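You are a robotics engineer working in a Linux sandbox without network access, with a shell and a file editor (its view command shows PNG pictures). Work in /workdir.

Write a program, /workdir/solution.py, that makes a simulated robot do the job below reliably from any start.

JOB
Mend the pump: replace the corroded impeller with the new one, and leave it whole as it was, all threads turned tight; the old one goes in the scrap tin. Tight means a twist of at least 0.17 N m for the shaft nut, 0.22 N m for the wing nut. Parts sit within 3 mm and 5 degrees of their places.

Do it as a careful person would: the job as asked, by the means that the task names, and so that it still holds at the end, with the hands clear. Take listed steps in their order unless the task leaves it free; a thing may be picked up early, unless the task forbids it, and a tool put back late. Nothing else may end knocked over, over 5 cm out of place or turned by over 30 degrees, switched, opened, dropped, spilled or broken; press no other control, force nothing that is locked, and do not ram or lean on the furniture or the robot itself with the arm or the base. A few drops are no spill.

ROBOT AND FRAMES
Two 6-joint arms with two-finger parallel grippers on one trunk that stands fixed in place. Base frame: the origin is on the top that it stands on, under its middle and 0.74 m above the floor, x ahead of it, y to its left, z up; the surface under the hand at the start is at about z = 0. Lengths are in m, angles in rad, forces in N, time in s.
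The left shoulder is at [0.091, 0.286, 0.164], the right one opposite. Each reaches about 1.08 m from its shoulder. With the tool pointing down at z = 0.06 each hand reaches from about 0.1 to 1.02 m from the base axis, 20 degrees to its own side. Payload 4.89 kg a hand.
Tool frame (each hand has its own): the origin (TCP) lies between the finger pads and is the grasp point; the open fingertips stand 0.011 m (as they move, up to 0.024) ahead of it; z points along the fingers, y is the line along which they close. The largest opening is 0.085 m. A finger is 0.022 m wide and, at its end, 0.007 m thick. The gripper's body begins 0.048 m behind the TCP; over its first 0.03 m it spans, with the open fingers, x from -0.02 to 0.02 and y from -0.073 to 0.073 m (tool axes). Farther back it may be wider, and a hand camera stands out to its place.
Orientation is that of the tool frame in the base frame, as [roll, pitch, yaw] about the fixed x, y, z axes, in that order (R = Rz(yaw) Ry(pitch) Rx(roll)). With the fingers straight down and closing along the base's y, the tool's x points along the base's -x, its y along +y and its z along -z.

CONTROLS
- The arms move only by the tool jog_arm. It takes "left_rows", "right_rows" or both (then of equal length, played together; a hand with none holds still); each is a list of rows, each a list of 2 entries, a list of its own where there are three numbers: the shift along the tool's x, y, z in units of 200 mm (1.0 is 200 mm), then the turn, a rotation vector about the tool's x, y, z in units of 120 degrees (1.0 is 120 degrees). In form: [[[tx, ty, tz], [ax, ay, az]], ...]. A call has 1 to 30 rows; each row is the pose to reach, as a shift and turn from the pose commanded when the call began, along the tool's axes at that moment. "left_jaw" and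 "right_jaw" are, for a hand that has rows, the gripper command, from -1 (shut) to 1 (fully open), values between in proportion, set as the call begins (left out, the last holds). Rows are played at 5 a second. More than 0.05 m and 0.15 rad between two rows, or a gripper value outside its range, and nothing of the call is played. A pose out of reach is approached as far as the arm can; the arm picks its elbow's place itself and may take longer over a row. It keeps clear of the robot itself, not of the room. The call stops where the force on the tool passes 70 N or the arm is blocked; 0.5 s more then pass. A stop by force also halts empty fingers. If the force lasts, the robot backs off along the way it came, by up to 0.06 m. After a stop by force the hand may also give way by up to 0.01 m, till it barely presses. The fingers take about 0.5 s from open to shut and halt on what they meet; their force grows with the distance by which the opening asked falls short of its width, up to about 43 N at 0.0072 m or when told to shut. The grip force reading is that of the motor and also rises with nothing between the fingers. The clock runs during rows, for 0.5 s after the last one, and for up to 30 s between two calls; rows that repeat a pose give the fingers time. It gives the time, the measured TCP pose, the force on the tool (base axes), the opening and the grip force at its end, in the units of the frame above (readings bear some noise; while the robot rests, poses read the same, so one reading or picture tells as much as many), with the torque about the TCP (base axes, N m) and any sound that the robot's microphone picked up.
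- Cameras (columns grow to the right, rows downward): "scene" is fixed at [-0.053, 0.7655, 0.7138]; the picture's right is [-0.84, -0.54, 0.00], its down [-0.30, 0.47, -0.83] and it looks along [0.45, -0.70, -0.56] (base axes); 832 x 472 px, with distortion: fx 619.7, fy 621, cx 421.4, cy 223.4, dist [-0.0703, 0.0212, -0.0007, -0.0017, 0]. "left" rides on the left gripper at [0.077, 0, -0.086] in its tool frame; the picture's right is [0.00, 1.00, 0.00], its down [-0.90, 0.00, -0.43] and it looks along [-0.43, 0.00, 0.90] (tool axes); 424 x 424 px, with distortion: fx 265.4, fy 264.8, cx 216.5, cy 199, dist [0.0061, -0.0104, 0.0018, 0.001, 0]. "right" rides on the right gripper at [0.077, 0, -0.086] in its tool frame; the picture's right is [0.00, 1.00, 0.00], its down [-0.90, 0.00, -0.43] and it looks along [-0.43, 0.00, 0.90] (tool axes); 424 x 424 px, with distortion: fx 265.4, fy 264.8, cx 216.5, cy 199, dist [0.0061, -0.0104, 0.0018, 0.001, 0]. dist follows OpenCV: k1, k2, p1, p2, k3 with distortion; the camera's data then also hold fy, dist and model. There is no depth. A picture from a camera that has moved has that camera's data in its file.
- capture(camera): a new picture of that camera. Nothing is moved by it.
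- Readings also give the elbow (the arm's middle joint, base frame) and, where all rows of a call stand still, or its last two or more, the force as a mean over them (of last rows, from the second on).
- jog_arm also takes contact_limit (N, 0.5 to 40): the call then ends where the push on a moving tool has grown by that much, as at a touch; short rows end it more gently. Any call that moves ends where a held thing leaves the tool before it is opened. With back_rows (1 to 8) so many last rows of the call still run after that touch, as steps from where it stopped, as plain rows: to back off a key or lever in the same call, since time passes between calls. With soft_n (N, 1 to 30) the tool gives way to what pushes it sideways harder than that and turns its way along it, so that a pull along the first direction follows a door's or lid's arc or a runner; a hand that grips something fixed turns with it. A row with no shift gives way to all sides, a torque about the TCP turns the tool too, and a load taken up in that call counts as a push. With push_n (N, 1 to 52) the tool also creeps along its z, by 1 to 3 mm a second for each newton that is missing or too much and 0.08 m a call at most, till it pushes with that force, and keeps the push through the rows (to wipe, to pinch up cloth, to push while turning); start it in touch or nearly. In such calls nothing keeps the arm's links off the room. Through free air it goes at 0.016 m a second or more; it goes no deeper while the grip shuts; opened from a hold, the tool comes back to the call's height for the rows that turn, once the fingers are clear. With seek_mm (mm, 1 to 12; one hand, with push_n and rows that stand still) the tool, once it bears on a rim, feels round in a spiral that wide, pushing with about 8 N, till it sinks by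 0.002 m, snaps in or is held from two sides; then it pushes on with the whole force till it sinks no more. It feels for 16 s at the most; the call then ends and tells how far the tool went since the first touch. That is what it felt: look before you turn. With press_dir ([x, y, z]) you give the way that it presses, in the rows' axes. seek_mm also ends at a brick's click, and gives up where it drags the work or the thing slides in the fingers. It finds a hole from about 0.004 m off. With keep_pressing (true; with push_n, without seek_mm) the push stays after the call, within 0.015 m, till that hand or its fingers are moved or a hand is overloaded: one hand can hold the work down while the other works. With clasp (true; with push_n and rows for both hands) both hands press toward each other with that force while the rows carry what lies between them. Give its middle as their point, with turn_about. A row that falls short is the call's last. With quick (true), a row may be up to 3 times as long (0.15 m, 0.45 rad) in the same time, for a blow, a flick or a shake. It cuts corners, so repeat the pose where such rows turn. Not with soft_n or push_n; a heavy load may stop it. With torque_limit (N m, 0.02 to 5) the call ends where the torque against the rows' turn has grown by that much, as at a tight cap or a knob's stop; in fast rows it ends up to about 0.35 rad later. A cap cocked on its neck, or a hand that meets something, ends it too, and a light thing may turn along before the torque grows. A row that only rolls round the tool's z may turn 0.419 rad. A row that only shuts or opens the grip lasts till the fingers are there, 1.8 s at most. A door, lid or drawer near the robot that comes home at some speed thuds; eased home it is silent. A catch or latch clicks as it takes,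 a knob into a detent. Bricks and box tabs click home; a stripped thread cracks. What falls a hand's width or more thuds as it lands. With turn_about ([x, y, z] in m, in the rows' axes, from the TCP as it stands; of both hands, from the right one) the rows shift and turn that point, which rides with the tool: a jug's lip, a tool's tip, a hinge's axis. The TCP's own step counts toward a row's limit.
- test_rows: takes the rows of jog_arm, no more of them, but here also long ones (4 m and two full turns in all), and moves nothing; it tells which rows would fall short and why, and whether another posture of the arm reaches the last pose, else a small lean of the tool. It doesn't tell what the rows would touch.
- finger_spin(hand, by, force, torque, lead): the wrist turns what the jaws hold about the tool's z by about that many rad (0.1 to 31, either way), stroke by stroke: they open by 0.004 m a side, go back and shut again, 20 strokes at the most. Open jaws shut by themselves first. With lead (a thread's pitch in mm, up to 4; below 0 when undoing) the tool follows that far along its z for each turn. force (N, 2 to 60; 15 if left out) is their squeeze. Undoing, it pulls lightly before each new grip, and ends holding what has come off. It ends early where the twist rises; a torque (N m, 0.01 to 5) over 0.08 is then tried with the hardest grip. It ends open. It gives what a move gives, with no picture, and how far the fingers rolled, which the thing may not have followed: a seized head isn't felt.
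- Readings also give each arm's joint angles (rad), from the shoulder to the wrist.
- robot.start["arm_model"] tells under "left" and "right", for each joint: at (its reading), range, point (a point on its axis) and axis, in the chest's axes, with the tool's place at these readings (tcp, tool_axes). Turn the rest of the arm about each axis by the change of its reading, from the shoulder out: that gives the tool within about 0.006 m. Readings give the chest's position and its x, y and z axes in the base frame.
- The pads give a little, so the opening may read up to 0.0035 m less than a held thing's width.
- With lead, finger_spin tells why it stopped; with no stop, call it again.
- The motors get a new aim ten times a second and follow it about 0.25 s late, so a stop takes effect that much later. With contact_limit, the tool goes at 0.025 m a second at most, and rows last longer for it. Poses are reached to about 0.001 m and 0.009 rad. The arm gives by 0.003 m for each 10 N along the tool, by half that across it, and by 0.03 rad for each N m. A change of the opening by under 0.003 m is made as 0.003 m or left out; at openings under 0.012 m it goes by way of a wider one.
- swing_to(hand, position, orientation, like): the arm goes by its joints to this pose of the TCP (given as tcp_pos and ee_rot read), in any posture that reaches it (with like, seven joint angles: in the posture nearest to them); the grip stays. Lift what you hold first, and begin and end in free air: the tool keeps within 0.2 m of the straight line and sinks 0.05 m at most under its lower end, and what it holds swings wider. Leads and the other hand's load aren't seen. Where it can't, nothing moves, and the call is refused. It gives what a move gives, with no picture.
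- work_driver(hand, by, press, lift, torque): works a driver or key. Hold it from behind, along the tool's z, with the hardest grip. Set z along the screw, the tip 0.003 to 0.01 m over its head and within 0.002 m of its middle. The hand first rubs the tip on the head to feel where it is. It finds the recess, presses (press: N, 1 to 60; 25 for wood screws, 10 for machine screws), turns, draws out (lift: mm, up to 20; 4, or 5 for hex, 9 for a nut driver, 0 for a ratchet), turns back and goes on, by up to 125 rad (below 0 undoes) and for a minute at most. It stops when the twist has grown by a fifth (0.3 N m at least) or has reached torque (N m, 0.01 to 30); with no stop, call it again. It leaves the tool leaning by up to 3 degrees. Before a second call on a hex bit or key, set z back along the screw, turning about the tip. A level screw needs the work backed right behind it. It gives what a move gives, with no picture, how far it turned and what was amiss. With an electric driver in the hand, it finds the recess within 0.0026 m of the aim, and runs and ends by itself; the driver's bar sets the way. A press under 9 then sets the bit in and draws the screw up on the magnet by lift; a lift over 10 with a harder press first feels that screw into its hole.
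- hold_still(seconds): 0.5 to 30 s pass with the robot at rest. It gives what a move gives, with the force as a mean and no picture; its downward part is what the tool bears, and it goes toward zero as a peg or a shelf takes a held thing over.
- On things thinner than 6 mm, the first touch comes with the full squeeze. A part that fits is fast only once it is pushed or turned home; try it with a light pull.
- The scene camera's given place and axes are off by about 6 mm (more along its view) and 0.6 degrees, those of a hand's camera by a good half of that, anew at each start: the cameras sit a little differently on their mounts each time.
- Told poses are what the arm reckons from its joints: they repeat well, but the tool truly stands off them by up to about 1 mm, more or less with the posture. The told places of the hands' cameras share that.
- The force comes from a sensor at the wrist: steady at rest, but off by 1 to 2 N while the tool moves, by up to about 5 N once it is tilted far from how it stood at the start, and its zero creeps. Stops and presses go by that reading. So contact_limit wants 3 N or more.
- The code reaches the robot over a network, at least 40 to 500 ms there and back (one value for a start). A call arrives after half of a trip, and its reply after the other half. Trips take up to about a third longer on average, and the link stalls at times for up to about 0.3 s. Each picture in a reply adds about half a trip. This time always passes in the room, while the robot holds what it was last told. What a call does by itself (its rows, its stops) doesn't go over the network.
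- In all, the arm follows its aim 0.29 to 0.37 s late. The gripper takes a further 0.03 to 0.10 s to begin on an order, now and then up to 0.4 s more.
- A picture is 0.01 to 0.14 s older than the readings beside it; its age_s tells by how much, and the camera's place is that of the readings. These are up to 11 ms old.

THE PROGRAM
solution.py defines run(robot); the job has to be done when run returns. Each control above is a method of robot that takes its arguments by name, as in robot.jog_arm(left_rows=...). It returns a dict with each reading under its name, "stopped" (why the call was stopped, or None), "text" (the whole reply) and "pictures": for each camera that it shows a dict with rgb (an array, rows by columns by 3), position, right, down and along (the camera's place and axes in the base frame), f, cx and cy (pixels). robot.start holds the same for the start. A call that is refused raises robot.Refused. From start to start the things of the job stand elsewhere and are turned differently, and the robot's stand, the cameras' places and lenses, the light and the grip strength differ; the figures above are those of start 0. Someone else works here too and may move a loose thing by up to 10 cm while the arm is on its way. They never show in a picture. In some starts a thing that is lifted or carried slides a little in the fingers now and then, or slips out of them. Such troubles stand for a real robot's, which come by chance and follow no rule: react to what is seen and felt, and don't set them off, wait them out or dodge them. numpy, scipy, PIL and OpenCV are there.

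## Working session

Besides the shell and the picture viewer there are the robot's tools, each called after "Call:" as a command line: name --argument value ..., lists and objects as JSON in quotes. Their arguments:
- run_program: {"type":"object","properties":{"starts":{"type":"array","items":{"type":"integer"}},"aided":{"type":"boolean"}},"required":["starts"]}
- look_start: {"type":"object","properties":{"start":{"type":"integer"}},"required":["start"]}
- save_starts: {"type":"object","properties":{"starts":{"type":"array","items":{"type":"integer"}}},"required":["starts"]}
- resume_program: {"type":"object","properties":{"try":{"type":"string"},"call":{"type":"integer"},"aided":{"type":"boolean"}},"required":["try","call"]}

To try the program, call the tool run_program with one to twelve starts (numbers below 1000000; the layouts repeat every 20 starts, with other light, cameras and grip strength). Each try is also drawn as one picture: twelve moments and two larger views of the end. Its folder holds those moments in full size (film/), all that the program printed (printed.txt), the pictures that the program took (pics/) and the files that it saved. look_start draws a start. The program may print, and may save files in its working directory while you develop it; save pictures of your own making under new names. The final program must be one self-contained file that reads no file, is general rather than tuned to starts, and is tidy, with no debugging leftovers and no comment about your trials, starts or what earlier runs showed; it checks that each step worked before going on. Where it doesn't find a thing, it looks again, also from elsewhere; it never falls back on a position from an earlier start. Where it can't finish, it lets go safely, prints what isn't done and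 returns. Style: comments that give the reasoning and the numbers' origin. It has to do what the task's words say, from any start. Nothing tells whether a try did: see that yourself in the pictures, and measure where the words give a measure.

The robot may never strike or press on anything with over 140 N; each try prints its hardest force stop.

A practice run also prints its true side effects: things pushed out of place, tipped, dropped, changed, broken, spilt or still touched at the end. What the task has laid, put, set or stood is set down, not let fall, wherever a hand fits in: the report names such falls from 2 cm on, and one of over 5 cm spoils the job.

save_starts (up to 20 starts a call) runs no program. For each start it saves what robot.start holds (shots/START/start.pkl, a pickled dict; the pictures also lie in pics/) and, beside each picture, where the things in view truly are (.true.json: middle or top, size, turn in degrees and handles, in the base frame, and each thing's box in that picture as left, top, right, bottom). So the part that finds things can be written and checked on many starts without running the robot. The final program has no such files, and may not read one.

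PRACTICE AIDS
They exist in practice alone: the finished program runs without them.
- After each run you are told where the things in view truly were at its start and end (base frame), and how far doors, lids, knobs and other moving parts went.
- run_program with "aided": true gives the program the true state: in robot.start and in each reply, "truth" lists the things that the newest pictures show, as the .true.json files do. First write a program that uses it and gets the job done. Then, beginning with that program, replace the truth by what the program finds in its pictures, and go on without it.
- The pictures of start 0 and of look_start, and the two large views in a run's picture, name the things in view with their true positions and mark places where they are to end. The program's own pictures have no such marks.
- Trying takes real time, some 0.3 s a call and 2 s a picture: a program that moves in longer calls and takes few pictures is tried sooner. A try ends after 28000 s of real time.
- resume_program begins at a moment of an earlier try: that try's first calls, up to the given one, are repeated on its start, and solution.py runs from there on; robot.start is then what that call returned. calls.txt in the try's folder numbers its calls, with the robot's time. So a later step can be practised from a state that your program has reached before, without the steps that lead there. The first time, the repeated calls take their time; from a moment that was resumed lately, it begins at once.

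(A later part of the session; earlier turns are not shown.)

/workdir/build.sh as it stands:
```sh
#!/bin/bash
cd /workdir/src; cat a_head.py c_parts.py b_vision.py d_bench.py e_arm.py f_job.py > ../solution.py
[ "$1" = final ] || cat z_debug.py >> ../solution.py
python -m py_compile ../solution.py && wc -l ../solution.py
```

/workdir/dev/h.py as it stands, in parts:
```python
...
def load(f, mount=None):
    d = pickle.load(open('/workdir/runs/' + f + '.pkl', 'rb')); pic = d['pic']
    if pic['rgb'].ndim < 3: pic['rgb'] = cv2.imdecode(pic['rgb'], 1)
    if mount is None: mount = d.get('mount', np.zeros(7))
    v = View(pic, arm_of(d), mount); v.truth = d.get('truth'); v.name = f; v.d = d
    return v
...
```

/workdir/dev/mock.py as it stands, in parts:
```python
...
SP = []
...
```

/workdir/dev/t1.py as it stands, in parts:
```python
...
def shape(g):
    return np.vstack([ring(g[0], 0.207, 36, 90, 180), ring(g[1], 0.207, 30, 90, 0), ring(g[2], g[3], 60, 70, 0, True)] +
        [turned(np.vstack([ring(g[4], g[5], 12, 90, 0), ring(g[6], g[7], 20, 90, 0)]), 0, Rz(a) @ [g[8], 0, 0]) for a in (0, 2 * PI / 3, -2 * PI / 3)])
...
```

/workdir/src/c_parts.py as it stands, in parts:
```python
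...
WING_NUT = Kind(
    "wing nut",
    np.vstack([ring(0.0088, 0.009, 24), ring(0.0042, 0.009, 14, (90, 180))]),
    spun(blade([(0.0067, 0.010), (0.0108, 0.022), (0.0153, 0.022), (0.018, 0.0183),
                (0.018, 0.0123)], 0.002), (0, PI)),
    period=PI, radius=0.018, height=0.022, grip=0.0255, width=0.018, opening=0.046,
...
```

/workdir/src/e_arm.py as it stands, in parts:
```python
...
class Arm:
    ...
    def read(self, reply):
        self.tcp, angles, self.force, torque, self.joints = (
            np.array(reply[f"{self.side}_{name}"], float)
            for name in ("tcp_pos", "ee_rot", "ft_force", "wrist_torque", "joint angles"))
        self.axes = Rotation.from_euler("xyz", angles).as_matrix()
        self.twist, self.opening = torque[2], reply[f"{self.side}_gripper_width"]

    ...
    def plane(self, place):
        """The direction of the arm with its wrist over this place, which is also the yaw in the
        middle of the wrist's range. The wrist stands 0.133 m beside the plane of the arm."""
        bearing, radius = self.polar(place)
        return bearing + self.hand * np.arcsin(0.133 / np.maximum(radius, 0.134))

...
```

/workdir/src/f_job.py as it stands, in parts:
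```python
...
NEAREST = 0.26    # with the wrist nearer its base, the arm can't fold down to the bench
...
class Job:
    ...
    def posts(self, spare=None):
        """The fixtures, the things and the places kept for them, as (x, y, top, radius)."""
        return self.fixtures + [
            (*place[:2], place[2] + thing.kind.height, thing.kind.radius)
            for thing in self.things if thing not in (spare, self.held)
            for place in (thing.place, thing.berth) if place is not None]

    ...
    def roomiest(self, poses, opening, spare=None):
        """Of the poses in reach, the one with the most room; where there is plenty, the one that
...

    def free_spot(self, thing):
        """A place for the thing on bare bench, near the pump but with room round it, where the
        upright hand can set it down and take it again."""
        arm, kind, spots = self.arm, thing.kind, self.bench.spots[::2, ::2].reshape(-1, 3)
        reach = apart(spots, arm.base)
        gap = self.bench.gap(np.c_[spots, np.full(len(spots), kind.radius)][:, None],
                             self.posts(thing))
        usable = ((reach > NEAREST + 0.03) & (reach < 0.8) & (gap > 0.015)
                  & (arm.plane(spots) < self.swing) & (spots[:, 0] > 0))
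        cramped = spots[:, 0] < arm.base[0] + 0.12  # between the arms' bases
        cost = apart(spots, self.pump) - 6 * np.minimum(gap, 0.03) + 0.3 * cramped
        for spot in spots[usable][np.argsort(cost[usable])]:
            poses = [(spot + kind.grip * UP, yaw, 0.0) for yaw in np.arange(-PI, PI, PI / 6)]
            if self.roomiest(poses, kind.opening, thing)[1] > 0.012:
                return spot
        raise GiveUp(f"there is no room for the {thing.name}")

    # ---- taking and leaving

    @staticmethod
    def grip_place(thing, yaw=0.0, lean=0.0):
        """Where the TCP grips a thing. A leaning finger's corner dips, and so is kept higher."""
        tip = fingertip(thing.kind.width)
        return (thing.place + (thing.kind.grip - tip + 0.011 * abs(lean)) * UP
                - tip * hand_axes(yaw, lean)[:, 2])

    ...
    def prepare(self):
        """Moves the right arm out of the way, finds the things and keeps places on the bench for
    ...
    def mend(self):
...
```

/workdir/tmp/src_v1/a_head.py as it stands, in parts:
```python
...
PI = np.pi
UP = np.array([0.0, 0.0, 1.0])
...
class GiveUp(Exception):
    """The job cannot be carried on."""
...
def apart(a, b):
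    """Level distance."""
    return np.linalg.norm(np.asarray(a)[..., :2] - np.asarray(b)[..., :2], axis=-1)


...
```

```bash
cd /workdir && cat > dev/pack.py <<'EOF'
import sys, pickle
src = open('/workdir/dev/mock.py').read().split('job.mend()')[0]
st = int(sys.argv[1]); G = {}
sys.argv = ['x', str(st)]
exec(src, G); globals().update(G)
try: job.prepare()
except Exception as e: print(e)
sp = job.bench.spots; arm = job.arm
kind = WING_NUT
spots = sp.reshape(-1, 3)
gap = job.bench.gap(np.c_[spots, np.full(len(spots), kind.radius)][:, None], job.posts()).reshape(sp.shape[:2])
ok = (apart(sp, arm.base) > 0.29) & (apart(sp, arm.base) < 0.8) & (arm.plane(sp) < job.swing) & (sp[..., 0] > 0)
top = (job.bench.free < 0).sum(-1)
im = cv2.applyColorMap((top * 17).astype(np.uint8), cv2.COLORMAP_JET); im[top == 0] = 255
im[(top == 0) & ~ok] = 200
for i, j in zip(*np.nonzero(ok & (gap > 0.005))):
    poses = [(sp[i, j] + kind.grip * UP, yaw, 0.0) for yaw in np.arange(-PI, PI, PI / 6)]
    r = job.roomiest(poses, kind.opening)[1]
    im[i, j] = (0, 200, 0) if r > 0.012 and gap[i, j] > 0.015 else (0, 220, 220) if r > 0.005 else (200, 200, 255)
k = 7
im = np.ascontiguousarray(cv2.resize(im[::-1, ::-1], None, fx=k, fy=k, interpolation=cv2.INTER_NEAREST))
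px = lambda p: (int((129.5 - (p[1] + 0.55) / 0.01) * k), int((104.5 - (p[0] + 0.2) / 0.01) * k))
for t in job.things: cv2.circle(im, px(t.place), int(t.kind.radius * 100 * k), (0, 0, 0), 1)
for t, r in SP: cv2.circle(im, px(r), int(t.kind.radius * 100 * k), (0, 120, 0), 2)
cv2.circle(im, px(arm.base), 50, (255, 0, 255), 2)
cv2.imwrite('/workdir/tmp/m1.png', im); print(job.swing, job.pump)
EOF
python dev/pack.py 39
```

```text
there is no room for the wing nut 3
0.09000000000000097 [0.19021318 0.14991456 0.        ]
```

View /workdir/tmp/m1.png

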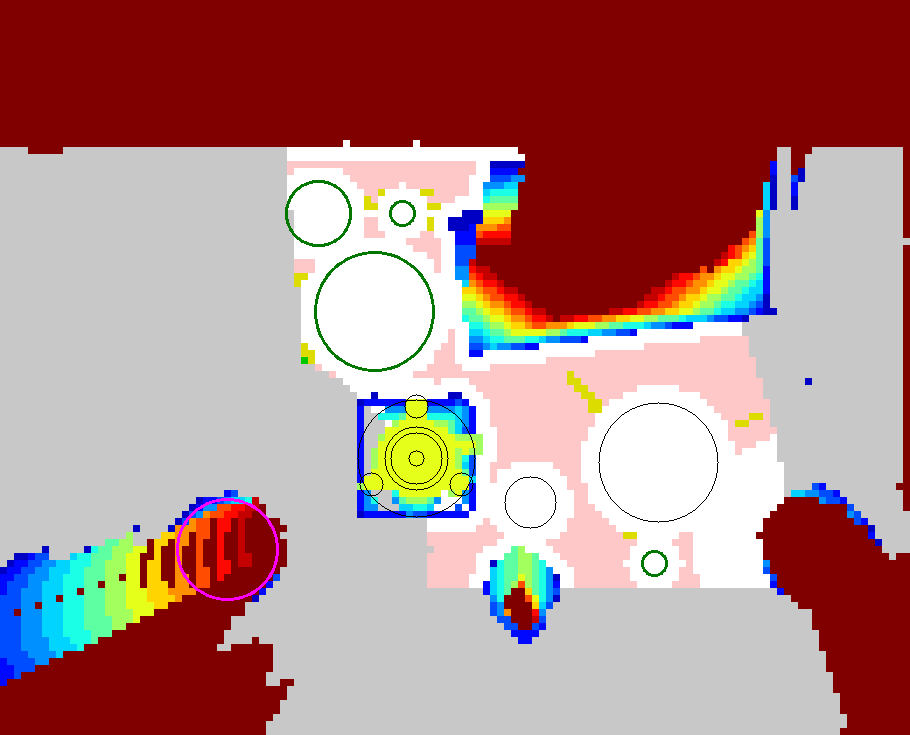

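```bash
cd /workdir && ls shots/19 shots/19/pics; python - <<'EOF'
import json, glob, cv2, numpy as np
names = {}
for s in range(20):
    for f in glob.glob('shots/%d/pics/*scene.true.json' % s):
        d = json.load(open(f))
        for t in (d if isinstance(d, list) else d.get('things', d)):
            names.setdefault(t['name'], []).append(s)
print(names)
ims = [cv2.imread(glob.glob('shots/%d/pics/*scene.png' % s)[0]) for s in (19, 11, 12, 5)]
cv2.imwrite('tmp/m2.png', np.vstack([np.hstack(ims[:2]), np.hstack(ims[2:])]))
EOF
```

```text
shots/19:
pics
start.pkl

shots/19/pics:
000_left.json
000_left.png
000_left.true.json
000_right.json
000_right.png
000_right.true.json
000_scene.json
000_scene.png
000_scene.true.json
{'new impeller': [0, 1, 2, 3, 4, 5, 6, 7, 8, 9, 10, 11, 12, 13, 14, 15, 16, 17, 18, 19], 'pump cover': [0, 1, 2, 3, 4, 5, 6, 7, 8, 9, 10, 11, 12, 13, 14, 15, 16, 17, 18, 19], 'wing nut': [0, 0, 0, 1, 1, 1, 2, 2, 2, 3, 3, 3, 4, 4, 4, 5, 5, 5, 6, 6, 6, 7, 7, 7, 8, 8, 8, 9, 9, 9, 10, 10, 10, 11, 11, 11, 12, 12, 12, 13, 13, 13, 14, 14, 14, 15, 15, 15, 16, 16, 16, 17, 17, 17, 18, 18, 18, 19, 19], 'scrap tin': [0, 1, 2, 3, 4, 5, 5, 6, 7, 8, 9, 10, 11, 11, 12, 13, 14, 14, 15, 16, 16, 17, 18], 'leaflet': [0, 1, 2, 3, 4, 5, 6, 7, 8, 9, 10, 11, 12, 13, 14, 15, 16, 17, 18, 19], 'diffuser plate': [2, 3, 4, 6, 7, 8, 9, 10, 11, 13, 14, 15, 17, 18], 'shaft nut': [2, 3, 4, 6, 7, 8, 9, 10, 11, 13, 15, 17, 18]}
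```

View /workdir/tmp/m2.png

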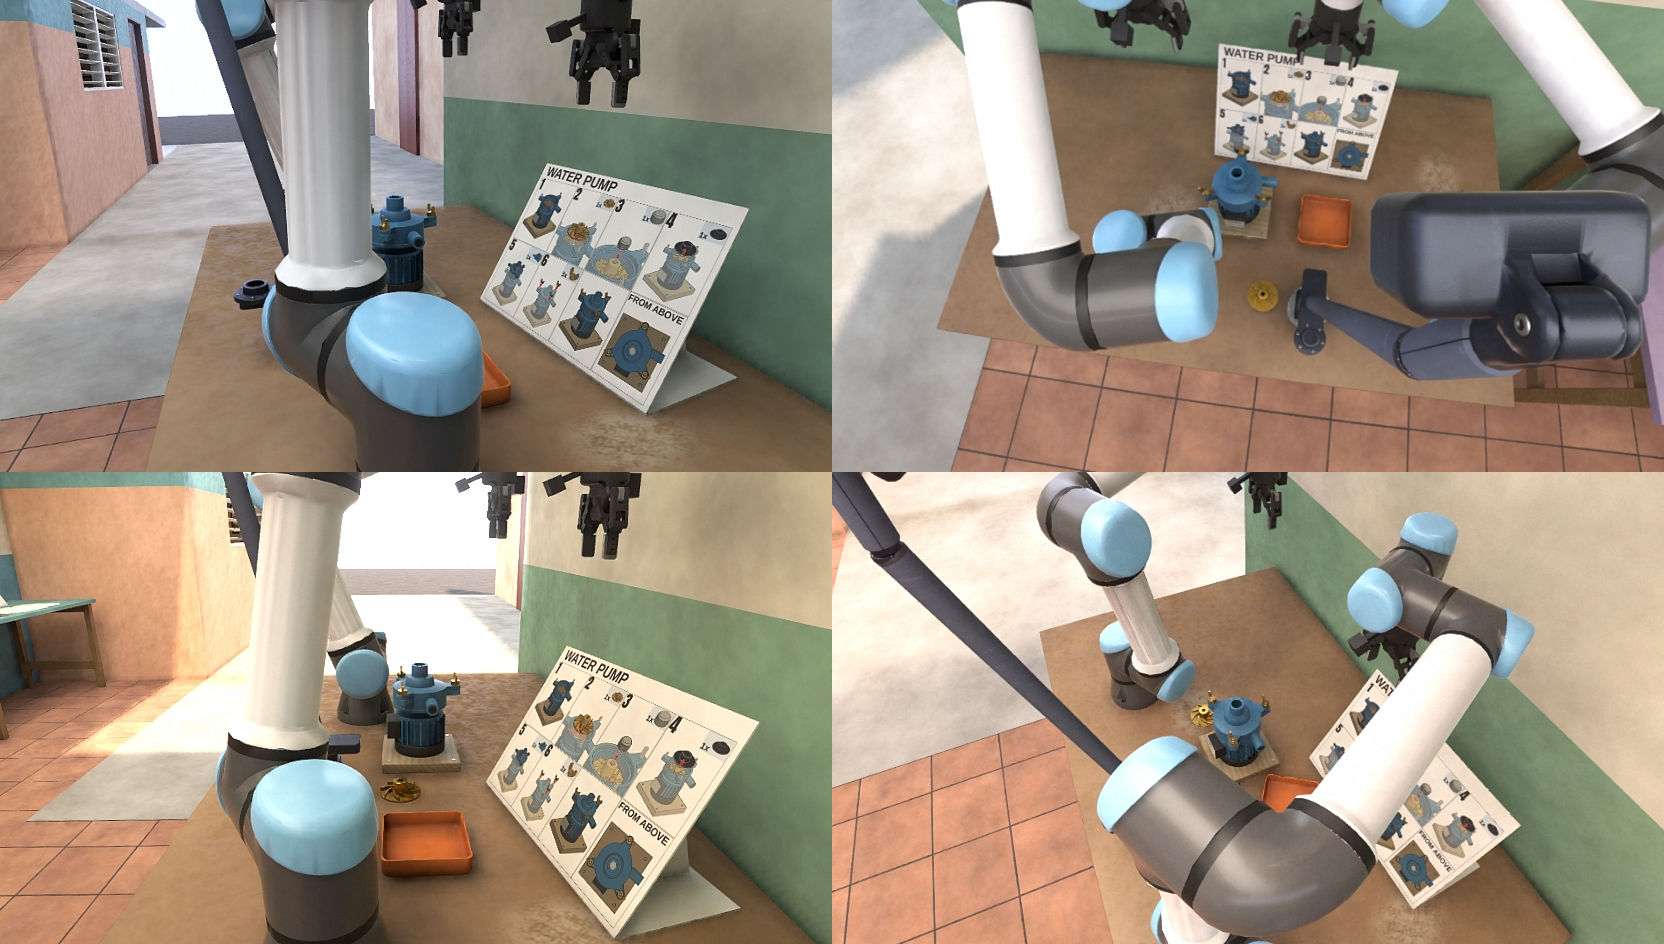

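```bash
cd /workdir && python - <<'EOF'
p='src/f_job.py'; s=open(p).read()
old=s[s.index("    def free_spot(self, thing):"):s.index("    # ---- taking and leaving")]
new='''    def free_spot(self, thing):
        """A place for the thing on bare bench, near the pump but with room round it, where the
        upright hand can set it down and take it again. The map errs on the safe side, so on a
        crowded bench the barest margin will do."""
        arm, kind, spots = self.arm, thing.kind, self.bench.spots.reshape(-1, 3)
        reach = apart(spots, arm.base)
        gap = self.bench.gap(np.c_[spots, np.full(len(spots), kind.radius)][:, None],
                             self.posts(thing))
        usable = ((reach > NEAREST + 0.03) & (reach < 0.8) & (arm.plane(spots) < self.swing)
                  & (spots[:, 0] > 0))
        cramped = spots[:, 0] < arm.base[0] + 0.12  # between the arms' bases
        cost = apart(spots, self.pump) - 6 * np.minimum(gap, 0.03) + 0.3 * cramped
        for margin in (0.012, 0.006, 0.0):
            fitting = usable & (gap > margin + 0.003)
            for spot in spots[fitting][np.argsort(cost[fitting])]:
                poses = [(spot + kind.grip * UP, yaw, 0.0) for yaw in np.arange(-PI, PI, PI / 6)]
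                if self.roomiest(poses, kind.opening, thing)[1] > margin:
                    return spot
        raise GiveUp(f"there is no room for the {thing.name}")

'''
s=s.replace(old,new); open(p,'w').write(s)
EOF
./build.sh && time python dev/maps.py
```

```text
1276 ../solution.py
real	1m0.753s
user	1m0.739s
sys	0m0.824s
```

View /workdir/tmp/m1.png

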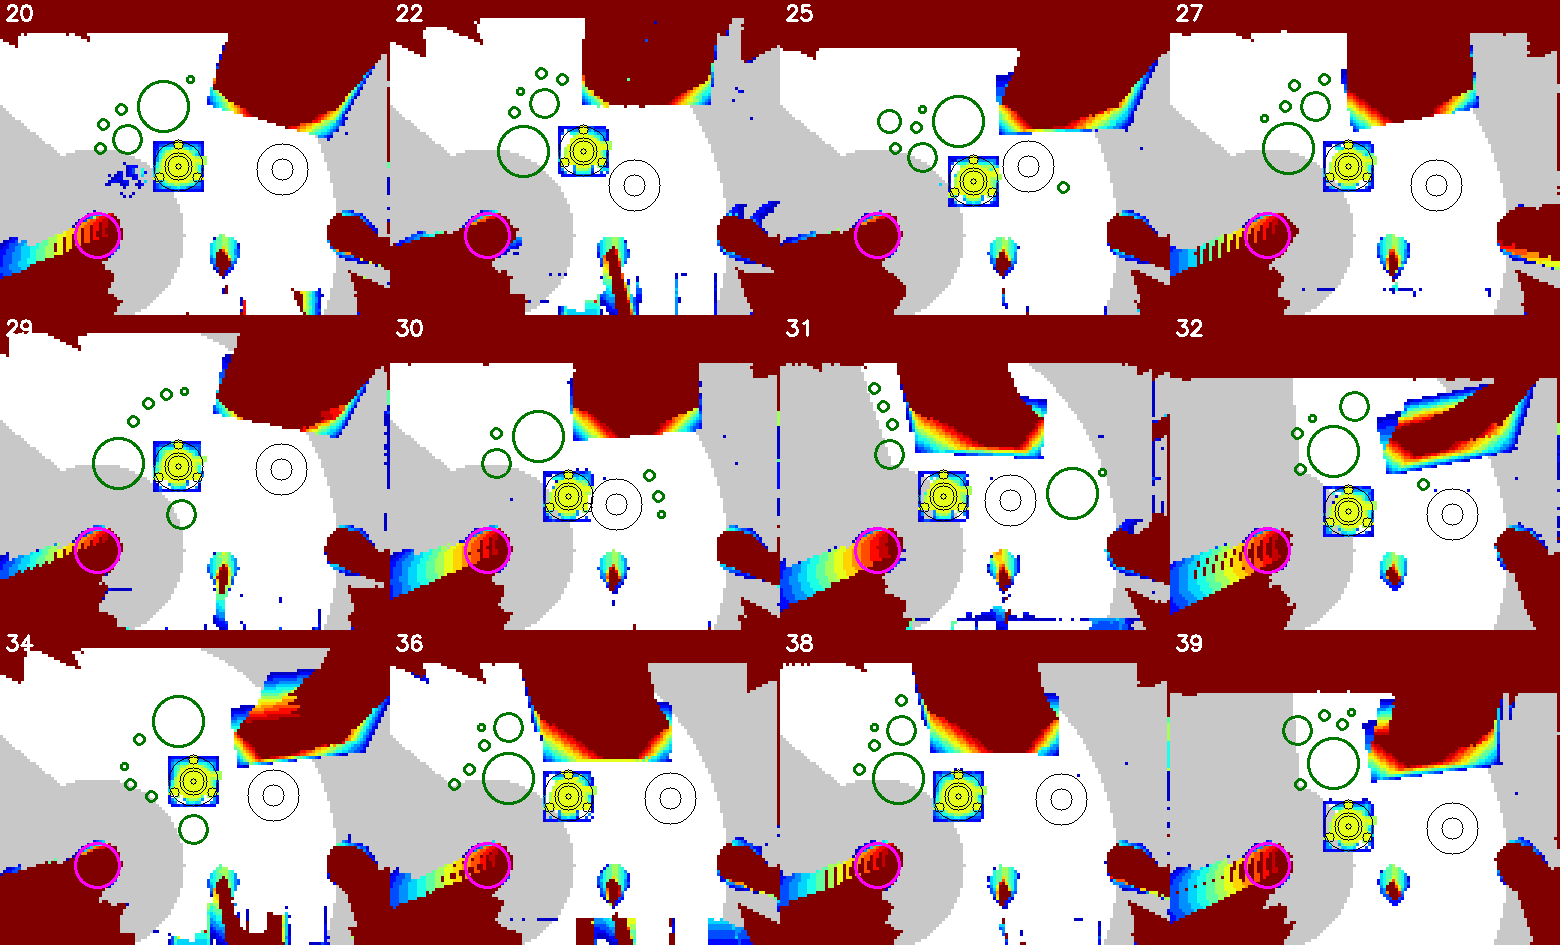

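```bash
cd /workdir && ls runs; head -c 1500 dev/e5.py; echo ......; grep -l "torque" dev/e*.py; wc -l dev/e*.py; cat dev/tight.py dev/t22.py
```

```text
002_start0
003_start0
004_start0
005_start1
005_start2
005_start3
006_start0
007_start0
007_start12
008_start0
008_start4
008_start6
008_start7
009_start0
010_start0
011_start0
012_start20
012_start22
012_start25
012_start27
012_start29
012_start30
012_start31
012_start32
012_start34
012_start36
012_start38
012_start39
013_start20
013_start22
013_start25
013_start27
013_start29
013_start30
013_start31
013_start32
013_start34
013_start36
013_start38
013_start39
def undo_wing(b, A, n, tag):
    y0 = -PI / 2
    A.move([*n, 0.24], y0, jaw=0.046, astep=0.3, quick=True)
    z = 0.1885
    A.move([*n, z], step=0.02, hold=1); A.show('down')
    for k in range(24):
        A.move([*n, z + 0.0006 + 0.0015], y0 + PI, astep=0.44, pre=2, jaw=0.0, quick=True); A.show('turned %d' % k)
        if k > 11 and A.F[2] > -2.5:
            A.move(A.cp + [0, 0, 0.0015], hold=2); A.show('pull')
            if A.F[2] > -2.5: break
        z += 0.000625
        A.move([*n, z], y0, astep=0.44, pre=2, jaw=0.046, quick=True)
    b.snap('right', tag + '_off', ['wing'])
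    A.move(A.cp + [0, 0, 0.03], step=0.01); A.show('up')
    b.snap('right', tag + '_up')
def put(b, A, xy, z, yaw, w, tag):
    A.move([*A.cp[:2], 0.30])
    A.move([*xy, 0.30], yaw)
    A.move([*xy, z + 0.008], hold=1); A.show('over')
    A.move([*xy, z - 0.006], step=0.001, contact_limit=3); A.show('touch')
    A.grip(w); A.show('open')
    b.snap('right', tag + '_put')
    A.move(A.cp + [0, 0, 0.05])
    b.snap('right', tag + '_put2', [tag[:4]])
    A.move([*xy, 0.28])
def run(robot):
    b = Bot(robot); A = b.Rr
    ns = sorted([t['centre'] for t in robot.start['truth'] if t['name'] == 'wing nut'])
    c = np.mean(ns, 0)[:2]
    b.L.move([0.25, 0.62, 0.45], 0.9)
    A.move([c[0], c[1] - 0.1, 0.36], 0)
    for i, a in enumerate([0, 2 * PI / 3, -2 * PI / 3]):
        n = c + 0.074 * np.array([np.cos(a), np.sin(a)])
        undo_wing(b, A, n, 'wing%d' % i)
        put(b, A, c + [0.03 + 0.06 * ......
dev/e10.py
dev/e9.py
   28 dev/e1.py
   41 dev/e10.py
   27 dev/e11.py
   21 dev/e2.py
   14 dev/e3.py
   29 dev/e4.py
   50 dev/e5.py
   24 dev/e6.py
   57 dev/e7.py
   57 dev/e8.py
   90 dev/e9.py
  438 total
import re, glob, sys, numpy as np
for f in sorted(glob.glob('/workdir/runs/%s_start*/log.txt' % sys.argv[1])):
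    L = [l.strip() for l in open(f)]; name = ''; on = False
    for l in L:
        m = re.match(r'> (screw_on|unscrew) <(.*?) \[', l)
        if m: name = m[2]
        if l.startswith('> tighten'): on = True; out = []; y0 = None; continue
        if on and (l.startswith('= tighten') or l.startswith('!!')):
            on = False; print(f.split('/')[-2][9:], name[:1] + name[-1], 'g%s' % g, ' '.join(out), l[10:16]); continue
        m = re.search(r'\] y(\S+) F \[(.*?)\] Tz (\S+) w (\S+) g (\S+)', l)
        if on and m:
            y = float(m[1]); F = np.array(m[2].split(), float); g = m[5]
            if y0 is None: y0 = y
            if "'jaw'" in l or 'torque' in l: out.append('[%.2f:%s%s]' % ((y0 - y) % 6.283, m[3], 'S' if 'STOP' in l else ''))
            else: out.append('%d' % (100 * float(m[3])) + ('(%.0fN)' % np.hypot(*F[:2]) if np.hypot(*F[:2]) > 8 else ''))
import re, glob, sys, numpy as np
for f in sorted(glob.glob('/workdir/runs/%s_start*/log.txt' % sys.argv[1])):
    L = [l.strip() for l in open(f)]; cur = None; res = []
    for l in L:
        m = re.match(r'> (screw_on|unscrew|lay_down|confirm) ?(?:<(.*?) \[)?', l)
        if m:
            if cur: res.append(cur)
            cur = dict(op=m[1], name=m[2], n=0, z=[], free=[], ins=0, y=[]) if m[1] in ('screw_on', 'unscrew') else None
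        if cur:
            m = re.search(r'\{(.*?)\} \[(.*?)\] y(\S+)', l)
            if m and "'jaw': -1.0" in m[1] and (cur['op'] == 'screw_on' or 'quick' in m[1]): cur['n'] += 1
            if m and 'STOP' in l and "'contact_limit': 4" in m[1] and cur['n'] == 0 and cur['op'] == 'screw_on': cur['z'].append(m[2].split()[2])
            if l.startswith('= comes_free'): cur['free'].append(l[13])
    print(f.split('/')[-2][9:], ' | '.join('%s %s n%d %s %s' % (c['op'][:2], c['name'][0] + c['name'][-1], c['n'], ''.join(c['free']), ','.join(z[2:] for z in c['z'])) for c in res))
```

```bash
cd /workdir && cat dev/e10.py; grep -v "^$" runs/010_start0/printed.txt | cut -c1-170 | head -90
```

```text
CAM = 'left'
def ty(b, n):
    r = b.call('capture', camera=CAM)
    ts = [t for t in r['truth'] if t['name'] == 'wing nut']
    ts.sort(key=lambda t: np.linalg.norm(np.array(t['centre'][:2]) - n))
    print('      nut', ts[0]['centre'], ts[0]['yaw'], ts[0]['tilt'])
def run(robot):
    b = Bot(robot); A = b.L
    ns = sorted([t['centre'] for t in robot.start['truth'] if t['name'] == 'wing nut'])
    c = np.round(np.mean(ns, 0)[:2], 2)
    arc(b.Rr, np.radians(-125), 0.42, 0.5)
    A.move([c[0], c[1], 0.30], 0)
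    for i, a in enumerate([0, 2 * PI / 3, -2 * PI / 3]):
        n = c + 0.074 * np.array([np.cos(a), np.sin(a)])
        A.move([*n, 0.24], PI / 2, jaw=0.02, astep=0.3, quick=True)
        if i == 0:
            A.move([*n, 0.18], step=0.002, contact_limit=3); A.show('find hub') if False else None
            A.show('down')
        z = 0.2005
        A.move([*n, z], step=0.02, hold=1); A.grip(0, 4); A.show('face'); b.snap(CAM, 'face%d' % i)
        if i == 0:
            for k in range(16):
                A.move(None, A.yaw + 0.05, hold=2); A.show('loosen')
                if k % 4 == 3: ty(b, n)
            for k in range(70):
                A.move(None, A.yaw - 0.05, hold=2); A.show('tighten')
                if k % 4 == 3: ty(b, n)
                if abs(A.T[2]) > 1.5 or 'crack' in b.last['text']: break
            ty(b, n)
        elif i == 1:
            A.move(None, A.yaw + 1.2); A.show('loose'); ty(b, n)
            for lim in (0.1, 0.1, 0.1):
                A.move(None, A.yaw - 1.5, astep=0.05, torque_limit=lim); A.show('lim'); ty(b, n)
                A.grip(0, 4); A.show('rest')
        else:
            A.move(None, A.yaw + 1.2); A.show('loose'); ty(b, n)
            A.grip(0.02)
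            A.move(None, A.yaw + 0.2)
            A.grip(0); A.show('askew'); ty(b, n)
            r = b.call('finger_spin', hand='left', by=2.0, force=40, torque=0.3, lead=1.25); print(r['text']); A.sync(); A.show('spin'); ty(b, n)
        A.grip(0.02); A.move([*n, 0.25])
   found [0.264, -0.03, 0.013] 110.0 0
pick new   #10 t=516.9 p [ 0.2638 -0.0298  0.0388] yaw 0.349 m-c [-0.  -0.2 -0.2] [-1. -2.  1.] F [-2.3  1.3  4.8] T [ 0.15  0.   -0.01] w 0.0259 gf 43.1 
   T new impeller [[0.264, -0.03, 0.234], [0.076, 0.076, 0.026], 110.0, 0, [0.221, 0.247]]
rel -1.5707963267948968
   T new impeller [[0.289, 0.15, 0.234], [0.076, 0.076, 0.026], 0.0, 0, [0.22, 0.247]]
   T new impeller [[0.29, 0.15, 0.183], [0.076, 0.076, 0.026], 1.0, 0, [0.17, 0.197]]
  from     #18 t=525.0 p [0.2923 0.1501 0.2059] yaw -1.571 m-c [-0.2  0.1 -0.1] [-7. -2.  5.] F [ 0.  -0.3 -1.9] T [0.02 0.   0.  ] w 0.0259 gf 42.9 
imp (0.0025, 0) 0 #19 t=527.6 p [0.2921 0.15   0.1951] yaw -1.566 m-c [-0.   0.  -0.5] [0. 0. 0.] F [-0.3  0.3 -1.6] T [-0.04 -0.04  0.  ] w 0.0259 gf 42.1 stopped in row
  from     #23 t=531.9 p [0.2911 0.1493 0.2057] yaw -1.571 m-c [ 0.1 -1.  -0.3] [ 5. -4. -4.] F [-0.3  0.  -1.9] T [ 0.   -0.05 -0.01] w 0.0259 gf 42.7 
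imp (0.0012, 0) 0 #24 t=537.7 p [0.2904 0.1501 0.17  ] yaw -1.575 m-c [ 0.  -0.  -0.5] [0. 0. 0.] F [ 0.1 -0.3 -1.6] T [ 0.01  0.01 -0.01] w 0.0259 gf 43.1 stopped in row
  from     #28 t=542.5 p [0.2904 0.1507 0.2054] yaw -1.571 m-c [ 0.7 -0.3 -0.6] [ 3. -0. -4.] F [-0.3 -0.2 -1.8] T [ 0.02 -0.04  0.  ] w 0.0259 gf 43.0 
imp (0, 0.0012) 0 #29 t=545.7 p [0.2897 0.1502 0.1887] yaw -1.575 m-c [-0.1 -0.1 -0.4] [0. 0. 0.] F [-0.4 -0.9 -1.4] T [-0.07 -0.04 -0.02] w 0.0259 gf 42.7 stopped in row
  from     #33 t=550.2 p [0.29   0.1496 0.2058] yaw -1.371 m-c [ 0.3  0.4 -0.2] [ 5.  0. -1.] F [-0.5  0.1 -1.9] T [-0.03 -0.08 -0.02] w 0.0259 gf 43.2 
imp (0, 0) 0.2 #34 t=553.4 p [0.2902 0.15   0.1918] yaw -1.372 m-c [-0.   0.  -0.5] [0. 0. 0.] F [-0.3  0.2 -1.5] T [-0.03 -0.06  0.  ] w 0.0259 gf 42.8 stopped in row 13
  from     #36 t=555.5 p [0.2901 0.1499 0.2053] yaw -1.471 m-c [ 0.1 -0.1 -0.7] [-8.  5.  4.] F [-0.2 -0.6 -2.2] T [ 0.07 -0.05 -0.02] w 0.0259 gf 42.5 
imp (0, 0) 0.1 #37 t=559.9 p [0.2901 0.15   0.1801] yaw -1.466 m-c [-0.  -0.1 -0.8] [0. 0. 0.] F [-0.1 -0.9 -2.6] T [ 0.06 -0.13 -0.02] w 0.0259 gf 42.5 stopped in row 19
   T new impeller [[0.29, 0.15, 0.18], [0.076, 0.076, 0.026], 6.0, 0, [0.167, 0.194]]
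  from     #41 t=563.6 p [0.2898 0.1501 0.2064] yaw -1.571 m-c [-0.4  0.3  0.4] [-1. -4.  1.] F [-0.3  0.1 -0.9] T [-0.02 -0.04 -0.01] w 0.0259 gf 42.8 
imp        #42 t=569.7 p [0.2898 0.1496 0.1702] yaw -1.570 m-c [-0.1 -0.  -0.5] [0. 0. 0.] F [-0.4 -0.2 -1.6] T [ 0.02 -0.06 -0.01] w 0.0259 gf 43.1 stopped in row 28 (le
   T new impeller [[0.29, 0.15, 0.144], [0.076, 0.076, 0.026], 0.0, 0, [0.131, 0.158]]
   T new impeller [[0.29, 0.15, 0.144], [0.076, 0.076, 0.026], 0.0, 0, [0.131, 0.157]]
   found [0.42, 0.28, 0.008] 14.0 0
pick shaft #56 t=584.6 p [0.4198 0.2801 0.0262] yaw -0.000 m-c [ 0.8 -0.1 -0.3] [ 0. -3. -1.] F [ 0.3 -0.2  0.5] T [ 0.04  0.04 -0.01] w 0.024 gf 42.9 
   T shaft nut [[0.42, 0.28, 0.241], [0.025, 0.025, 0.016], 14.0, 0, [0.233, 0.249]]
  from     #63 t=592.2 p [0.2922 0.1505 0.1949] yaw 2.000 m-c [ 0.2 -0.1 -1.1] [ 5. -2. -3.] F [-0.4 -0.8  0.3] T [ 0.08 -0.06 -0.01] w 0.024 gf 42.6 
nut (0.002, 0) #64 t=593.6 p [0.2922 0.1504 0.1932] yaw 1.997 m-c [ 0.  -0.1  0.3] [0. 0. 0.] F [ 0.  -0.6  1. ] T [ 0.04 -0.05  0.  ] w 0.024 gf 43.2 stopped in row 4 (l
  from     #66 t=595.6 p [0.2911 0.1498 0.1958] yaw 2.000 m-c [ 0.1 -0.2 -0.2] [-8.  0.  6.] F [-0.2 -0.4 -0.2] T [ 0.04 -0.02 -0.01] w 0.024 gf 42.9 
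nut (0.001, 0) #67 t=597.5 p [0.2903 0.1498 0.1896] yaw 2.006 m-c [-0.5 -0.4  0.4] [0. 0. 0.] F [-3.2 -2.6  1.2] T [ 0.02 -0.04  0.01] w 0.024 gf 42.7 stopped in row 7 (l
  from     #71 t=601.8 p [0.2896 0.1506 0.1961] yaw 2.000 m-c [-0.3  0.8  0.1] [ 5. -2. -3.] F [-0.6  0.1 -0.3] T [-0.01 -0.09 -0.02] w 0.024 gf 42.4 
nut        #72 t=603.6 p [0.2902 0.1498 0.1898] yaw 1.997 m-c [0.  0.  0.2] [0. 0. 0.] F [0.3 0.  0.6] T [-0.03  0.01  0.01] w 0.024 gf 42.6 stopped in row 6 (left hand):
   T shaft nut [[0.29, 0.15, 0.171], [0.025, 0.025, 0.016], 129.0, 0, [0.163, 0.179]]
first      #74 t=609.7 p [0.2901 0.1499 0.1889] yaw -3.200 m-c [-0.1  0.1  1.1] [-2. -5. -7.] F [-1.2  1.   3.1] T [-0.07 -0.13  0.02] w 0.024 gf 42.2 
   T shaft nut [[0.29, 0.15, 0.17], [0.025, 0.025, 0.016], -169.0, 0, [0.162, 0.178]]
pull       #76 t=611.2 p [0.2901 0.1499 0.1889] yaw -3.200 m-c [-0.1  0.1 -1.5] [-2. -5. -1.] F [ 0.1  0.2 -6. ] T [-0.08 -0.15 -0.02] w 0.024 gf 42.8 
on 0       #79 t=620.3 p [0.2898 0.15   0.1885] yaw -3.200 m-c [-0.2  0.   0.4] [-0.  0. -1.] F [-0.4  0.2  0.8] T [ 0.01 -0.08  0.01] w 0.0243 gf 42.9 
on 1       #82 t=628.6 p [0.2897 0.15   0.1882] yaw -3.200 m-c [-0.3  0.   1. ] [-2. -1.  1.] F [0.5 0.  0.9] T [0.02 0.08 0.01] w 0.0243 gf 42.8 
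on 2       #85 t=636.8 p [0.2898 0.1499 0.1871] yaw -3.200 m-c [-0.2 -0.1  0.7] [-2.  0.  0.] F [-0.2  0.   0.5] T [ 0.02 -0.06  0.02] w 0.0243 gf 42.7 
on 3       #89 t=651.3 p [0.2899 0.15   0.186 ] yaw -3.200 m-c [-0.1  0.   0.4] [ 1. -0.  2.] F [-0.7 -0.5  0.8] T [ 0.07 -0.07  0.01] w 0.0243 gf 42.7 
on 4       #93 t=665.8 p [0.2902 0.1502 0.1853] yaw -3.200 m-c [0.2 0.2 0.5] [-4. -1.  2.] F [ 0.7 -1.   0.4] T [ 0.12  0.   -0.03] w 0.0243 gf 42.8 
on 5       #97 t=679.8 p [0.2897 0.1499 0.1843] yaw -3.200 m-c [-0.3 -0.1  0.4] [-2. -5.  2.] F [-0.9 -0.8  0.1] T [ 0.1  -0.12 -0.01] w 0.0248 gf 42.6 
on 6       #100 t=687.5 p [0.2899 0.1499 0.184 ] yaw 0.784 m-c [-0.1 -0.   0.4] [0. 0. 0.] F [-0.7 -0.2  1.2] T [ 0.01 -0.08 -0.09] w 0.0248 gf 43.0 stopped in row 11 (le
   T shaft nut [[0.29, 0.15, 0.165], [0.025, 0.025, 0.016], 129.0, 0, [0.157, 0.173]]
tight      #102 t=689.0 p [0.2899 0.1499 0.184 ] yaw 0.754 m-c [-0.1 -0.   0.4] [ 2. -1.  9.] F [-0.6 -0.5  0.5] T [ 0.08 -0.02  0.05] w 0.0248 gf 42.6 
tight      #103 t=690.2 p [0.2899 0.1499 0.184 ] yaw 0.724 m-c [-0.1 -0.   0.4] [ 1. -2.  4.] F [-0.2 -0.6  0.6] T [0.06 0.   0.08] w 0.0248 gf 43.3 
tight      #104 t=691.5 p [0.2899 0.1499 0.184 ] yaw 0.694 m-c [-0.1 -0.   0.4] [ 0. -3.  4.] F [-1.5  0.2  1.6] T [-0.01 -0.16  0.09] w 0.0248 gf 42.9 
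tight      #105 t=692.8 p [0.2899 0.1499 0.184 ] yaw 0.664 m-c [-0.1 -0.   0.4] [ 1. -2.  3.] F [ 0.5 -0.9  0.6] T [0.11 0.04 0.13] w 0.0248 gf 42.7 
tight      #106 t=694.1 p [0.2899 0.1499 0.184 ] yaw 0.634 m-c [-0.1 -0.   0.4] [-0. -3.  5.] F [ 0.5 -1.5  0.2] T [0.22 0.01 0.08] w 0.0248 gf 42.5 
tight      #107 t=695.3 p [0.2899 0.1499 0.184 ] yaw 0.604 m-c [-0.1 -0.   0.4] [-1. -1.  5.] F [ 0.9 -0.4 -0.3] T [0.13 0.04 0.04] w 0.0248 gf 42.6 
tight      #108 t=696.6 p [0.2899 0.1499 0.184 ] yaw 0.574 m-c [-0.1 -0.   0.4] [-1. -1.  5.] F [ 1.7 -1.7 -0.3] T [0.2  0.1  0.05] w 0.0248 gf 43.0 
tight      #109 t=697.9 p [0.2899 0.1499 0.184 ] yaw 0.544 m-c [-0.1 -0.   0.4] [-1. -0.  8.] F [ 0.3 -0.4  0.3] T [0.16 0.05 0.09] w 0.0248 gf 42.5 
tight      #110 t=699.2 p [0.2899 0.1499 0.184 ] yaw 0.514 m-c [-0.1 -0.   0.4] [-0. -0.  6.] F [ 0.3 -1.5  0.8] T [ 0.09 -0.01  0.11] w 0.0248 gf 43.3 
tight      #111 t=700.5 p [0.2899 0.1498 0.184 ] yaw 0.484 m-c [-0.1 -0.1  0.4] [-1. -0.  7.] F [-1.4  1.6  2.8] T [-0.15 -0.09  0.25] w 0.0248 gf 43.1 
tight      #112 t=701.7 p [0.2899 0.1498 0.1839] yaw 0.454 m-c [-0.1 -0.1  0.3] [ 1.  1. 10.] F [-1.   0.6  2. ] T [-0.1  -0.03  0.27] w 0.0248 gf 42.4 
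tight      #113 t=703.1 p [0.2899 0.1498 0.1839] yaw 0.424 m-c [-0.1 -0.1  0.3] [ 1.  1. 11.] F [-0.6 -0.8  1.1] T [-0.07 -0.05  0.23] w 0.0248 gf 42.6 
tight      #114 t=704.4 p [0.29   0.1498 0.1839] yaw 0.394 m-c [-0.  -0.1  0.3] [ 3.  1. 11.] F [-1.4  0.2  1.4] T [-0.08 -0.13  0.31] w 0.0248 gf 42.9 
tight      #115 t=705.6 p [0.2899 0.1499 0.1839] yaw 0.364 m-c [-0.1 -0.   0.3] [-3. -3. 12.] F [-0.3  0.5  0.8] T [0.14 0.02 0.23] w 0.0248 gf 43.0 
let go     #116 t=707.1 p [0.29   0.1499 0.184 ] yaw 0.364 m-c [-0.  -0.   0.4] [-3. -3.  1.] F [-0.1 -0.1 -0.1] T [-0.01 -0.02  0.  ] w 0.0355 gf 0.0 
regrip     #117 t=708.6 p [0.29   0.1499 0.1841] yaw 0.364 m-c [-0.  -0.   0.5] [-3. -2.  3.] F [-0.5  0.2  1. ] T [ 0.13 -0.03 -0.02] w 0.0248 gf 42.6 
back       #118 t=709.9 p [0.29   0.1499 0.1841] yaw 0.379 m-c [-0.  -0.   0.5] [-3. -3. -5.] F [-0.4  0.2  0. ] T [-0.15 -0.06 -0.12] w 0.0248 gf 42.7 
back       #119 t=711.1 p [0.29   0.1499 0.1841] yaw 0.394 m-c [-0.  -0.   0.5] [-3. -3. -5.] F [ 0.6 -0.9 -0.3] T [ 0.19  0.01 -0.14] w 0.0248 gf 42.7 
back       #120 t=712.4 p [0.2899 0.1499 0.184 ] yaw 0.409 m-c [-0.1 -0.   0.4] [-3. -3. -4.] F [-1.   0.8  1.1] T [-0.06 -0.08 -0.02] w 0.0248 gf 42.6 
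back       #121 t=713.7 p [0.2899 0.1499 0.184 ] yaw 0.424 m-c [-0.1 -0.   0.4] [-4. -4. -2.] F [-0.4 -0.4  0.7] T [ 0.2  -0.09 -0.06] w 0.0248 gf 42.4 
back       #122 t=715.0 p [0.2899 0.1499 0.184 ] yaw 0.439 m-c [-0.1 -0.   0.4] [-4. -4. -1.] F [-1.1  0.8  1.5] T [-0.12 -0.06  0.02] w 0.0248 gf 43.2 
back       #123 t=716.3 p [0.2899 0.1499 0.184 ] yaw 0.454 m-c [-0.1 -0.   0.4] [-3. -4.  2.] F [ 0.5 -0.9  0.1] T [ 0.21 -0.02 -0.07] w 0.0248 gf 42.8 
retight    #124 t=717.5 p [0.2899 0.1499 0.184 ] yaw 0.424 m-c [-0.1 -0.   0.4] [-2. -3. 11.] F [-0.9 -1.  -0.3] T [-0.04 -0.16  0.3 ] w 0.0248 gf 42.4 
retight    #125 t=718.8 p [0.2899 0.1499 0.1839] yaw 0.394 m-c [-0.1 -0.   0.3] [-1. -2. 12.] F [-0.7 -0.2  0.9] T [-0.06 -0.09  0.3 ] w 0.0248 gf 42.8 
retight    #126 t=720.1 p [0.29   0.1499 0.1839] yaw 0.364 m-c [-0.  -0.   0.3] [-1. -2. 12.] F [-1.3 -0.6  1.9] T [ 0.06 -0.11  0.29] w 0.0248 gf 42.8 
retight    #127 t=721.4 p [0.29   0.1499 0.1839] yaw 0.334 m-c [-0.  -0.   0.3] [ 0. -2. 10.] F [-1.5  0.2  1.5] T [-0.08 -0.15  0.24] w 0.0248 gf 42.5 
retight    #128 t=722.6 p [0.29   0.1498 0.1839] yaw 0.304 m-c [-0.  -0.1  0.3] [ 2. -1.  9.] F [-1.4 -0.4  0.8] T [-0.04 -0.18  0.18] w 0.0248 gf 42.9 
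retight    #129 t=723.9 p [0.29   0.1498 0.1838] yaw 0.274 m-c [-0.  -0.1  0.2] [ 3. -1.  6.] F [ 0.1 -1.2  0.6] T [ 0.03 -0.05  0.12] w 0.0248 gf 43.0 
retight    #130 t=725.2 p [0.2901 0.1498 0.1838] yaw 0.244 m-c [ 0.1 -0.1  0.2] [ 2. -2.  9.] F [-0.8  0.4  1.2] T [ 0.03 -0.08  0.21] w 0.0248 gf 42.9 
retight    #131 t=726.5 p [0.2901 0.1498 0.1838] yaw 0.214 m-c [ 0.1 -0.1  0.2] [ 4. -1.  5.] F [-0.8  0.1  1.6] T [ 0.04 -0.02  0.16] w 0.0248 gf 42.7 
   T shaft nut [[0.29, 0.15, 0.165], [0.025, 0.025, 0.016], 107.0, 0, [0.157, 0.173]]
   found [0.499, 0.2, 0.014] -90.0 0
pick diff  #142 t=739.2 p [0.4991 0.1999 0.0337] yaw -1.571 m-c [ 0.1 -0.1  0.7] [ 2. -1.  3.] F [0.  0.  0.1] T [0.   0.02 0.  ] w 0.0419 gf 42.2 
   T diffuser plate [[0.498, 0.201, 0.24], [0.094, 0.094, 0.027], -90.0, 0, [0.227, 0.254]]
  from     #149 t=746.6 p [0.2925 0.1505 0.2105] yaw -1.571 m-c [-0.3  0.5  0.5] [ 2. -1.  3.] F [-0.5  0.1 -0.3] T [-0.02 -0.09  0.01] w 0.0419 gf 43.2 
diff (0.002, 0) #150 t=751.7 p [0.2929 0.15   0.1817] yaw -1.568 m-c [0.1 0.  0.3] [0. 0. 0.] F [0.4 0.  1. ] T [0.05 0.03 0.01] w 0.0419 gf 43.0 stopped in row 23 (left 
  from     #154 t=756.3 p [0.2918 0.1494 0.2099] yaw -1.571 m-c [ 0.2 -0.3 -0.1] [ 2. -1.  3.] F [-0.2 -0.5 -0.1] T [ 0.07 -0.04  0.01] w 0.0419 gf 42.8 
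diff (0.001, 0) #155 t=761.3 p [0.2917 0.1494 0.1819] yaw -1.568 m-c [-0.1 -0.   0.2] [0. 0. 0.] F [-0.7 -0.2  0.8] T [ 0.06 -0.13  0.02] w 0.0419 gf 43.0 stopped in row 
  from     #159 t=765.8 p [0.2898 0.15   0.2099] yaw -1.571 m-c [-0.8  0.3 -0.1] [ 2. -1. -6.] F [-0.1  0.  -0.4] T [ 0.   -0.02  0.  ] w 0.0419 gf 42.7 
diff       #160 t=770.9 p [0.2907 0.1498 0.1818] yaw -1.577 m-c [-0.1 -0.1  0.3] [0. 0. 0.] F [-0.7 -0.8  1.1] T [ 0.12 -0.1   0.03] w 0.0419 gf 42.5 stopped in row 22 (l
   T diffuser plate [[0.291, 0.15, 0.162], [0.094, 0.094, 0.027], -90.0, 0, [0.148, 0.175]]
   T pump cover [[0.464, 0.52, 0.026], [0.15, 0.141, 0.052], -90.0, 0, [0.0, 0.052]]
cover      #169 t=784.7 p [0.4484 0.5189 0.0567] yaw 1.571 m-c [-1.2 -0.6 -1.3] [-5. -4. -0.] F [-0.2 -1.1 -0.1] T [ 0.12 -0.27 -0.07] w 0.0339 gf 43.1 
   T pump cover [[0.304, 0.152, 0.25], [0.15, 0.141, 0.052], -90.0, 0, [0.224, 0.276]]
  from     #176 t=792.7 p [0.2919 0.1496 0.2406] yaw 1.571 m-c [-0.8 -0.4  0.6] [-4. -2. -0.] F [-0.1 -0.3 -2.5] T [ 0.03 -0.03  0.  ] w 0.0339 gf 42.6 
cover (0.002, 0) 0 #177 t=795.0 p [0.2922 0.1502 0.2316] yaw 1.571 m-c [-0.  -0.1 -0.6] [0. 0. 0.] F [-0.2 -0.5 -1.9] T [ 0.08 -0.03  0.  ] w 0.0339 gf 42.6 stopped in ro
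  from     #181 t=799.1 p [0.2909 0.1505 0.2398] yaw 1.571 m-c [ 0.3  0.7 -0.2] [3. 4. 1.] F [ 0.   0.3 -2.7] T [-0.06 -0.03  0.  ] w 0.0339 gf 42.5 
cover (0.001, 0) 0 #182 t=803.9 p [0.2908 0.15   0.2119] yaw 1.572 m-c [ 0.  -0.1 -0.8] [0. 0. 0.] F [ 0.3 -0.7 -2.5] T [0.1  0.05 0.01] w 0.0339 gf 43.0 stopped in row 2
```

```bash
cd /workdir && python dev/tight.py 013 | cut -c1-250 | head -30; ls runs/013_start25 | grep -v pkl
```

```text
20 st g36.3 [0.00:0.01] [4.10:0.05] [4.51:0.04] False
20 st g36.7 [0.00:0.02] [1.95:-0.13S] 17 22 26 33 42 True
20 w3 g33.6 [0.00:0.0] [3.14:0.07] False
20 w3 g29.9 [0.00:0.03] [0.66:-0.14S] 13 19 23 34 39 40 34 37 39 30(9N) 34(11N) 22(11N) 28(15N) 28(15N) 30(18N) 42(21N) -3 : stop
22 st g41.1 [0.00:-0.03] [4.09:-0.02] [4.50:0.0] False
22 st g41.3 [0.00:-0.03] [1.93:-0.16S] 14 17 31 28 43 True
22 w3 g37.4 [0.00:-0.06] [3.14:0.03] False
22 w3 g37.5 [0.00:-0.05] [0.61:-0.14S] 10 15 20 24 32 40 47 40 50 True
22 w2 g37.4 [0.00:0.02] [1.56:-0.18S] 14 12 14 13 19 19 10 9 6 6 4 7 17 10 25 8 19 28 [3.12:0.3] 19 33 38(8N) 41(8N) 46 57 True
25 st g40.8 [0.00:0.04] [4.09:0.05] [4.50:0.04] False
25 st g40.7 [0.00:0.06] [2.01:-0.13S] 24 24 18 26 25 19 6 23 43 36 True
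25 w3 g37.7 [0.00:0.05] [3.14:0.09] False
25 w3 g37.5 [0.00:0.03] [0.74:-0.16S] 23 22 35 39 46 54 True
25 w2 g37.1 [0.00:0.07] [1.90:-0.11S] 20 23 24 21 24 20 22 25 23 23 21 8 28 30 32 37 28 30 True
25 w1 g37.6 [0.00:0.01] [2.95:-0.09S] 16 20 19 28 34 28 44 50 True
27 st g39.3 [0.00:0.02] [4.09:0.03] [4.50:0.01] False
27 st g38.3 [0.00:0.01] [1.85:-0.13S] 17 23 18 6 6 17 17 30 43 True
29 st g32.0 [0.00:-0.02] [4.09:0.0] [4.49:0.01] False
29 st g33.1 [0.00:-0.03] [2.05:-0.15S] 11 9 15 26 30 37 30 28 22 14 13 11 24 28 28 28 18 14 True
29 w3 g29.0 [0.00:-0.06] [0.66:-0.19S] 11 18 24 32 36 47 45 True
29 w2 g30.7 [0.00:-0.07] [1.26:-0.07S] 6 5 6 [2.28:-0.05S] 15 12 17 20 19 22 20 20 21 23 24(10N) 26(10N) 27(10N) 26(10N) 15(11N) 14(10N) 30(10N) 28(13N) True
29 w1 g29.9 [0.00:-0.06] [3.07:-0.18S] 10 12 14 24 32 26 48 52 True
30 st g40.8 [0.00:-0.02] [4.09:0.03] [4.50:0.01] False
30 st g40.9 [0.00:-0.01] [1.91:-0.11S] 17 37 30 24 20 13 -4 19 32 42 True
30 w3 g37.5 [0.00:0.02] [3.14:0.04] False
30 w3 g37.5 [0.00:0.02] [0.73:-0.2S] 21 26 24 40 39 51 True
30 w2 g37.8 [0.00:-0.11] [0.04:-0.16S] 24 10 10 18 22 30 17 17 21 22 19 25 35 47 77 True
34 st g35.5 [0.00:-0.01] [4.09:0.02] [4.50:0.0] False
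34 st g35.2 [0.00:-0.01] [1.95:-0.13S] 17 9 19 8 4 19 24 31 32 35 22 26 19 13 9 21 41 32 True
34 w3 g26.2 [0.00:0.03] [0.73:-0.18S] 13 21 25 17 32 33 32 32(9N) 33(9N) 31(13N) 17(15N) 25(15N) 26(19N) 28(22N) 30(23N) -4 : stop
calls.txt
film
film.png
log.txt
pics
printed.txt
solution.py
```

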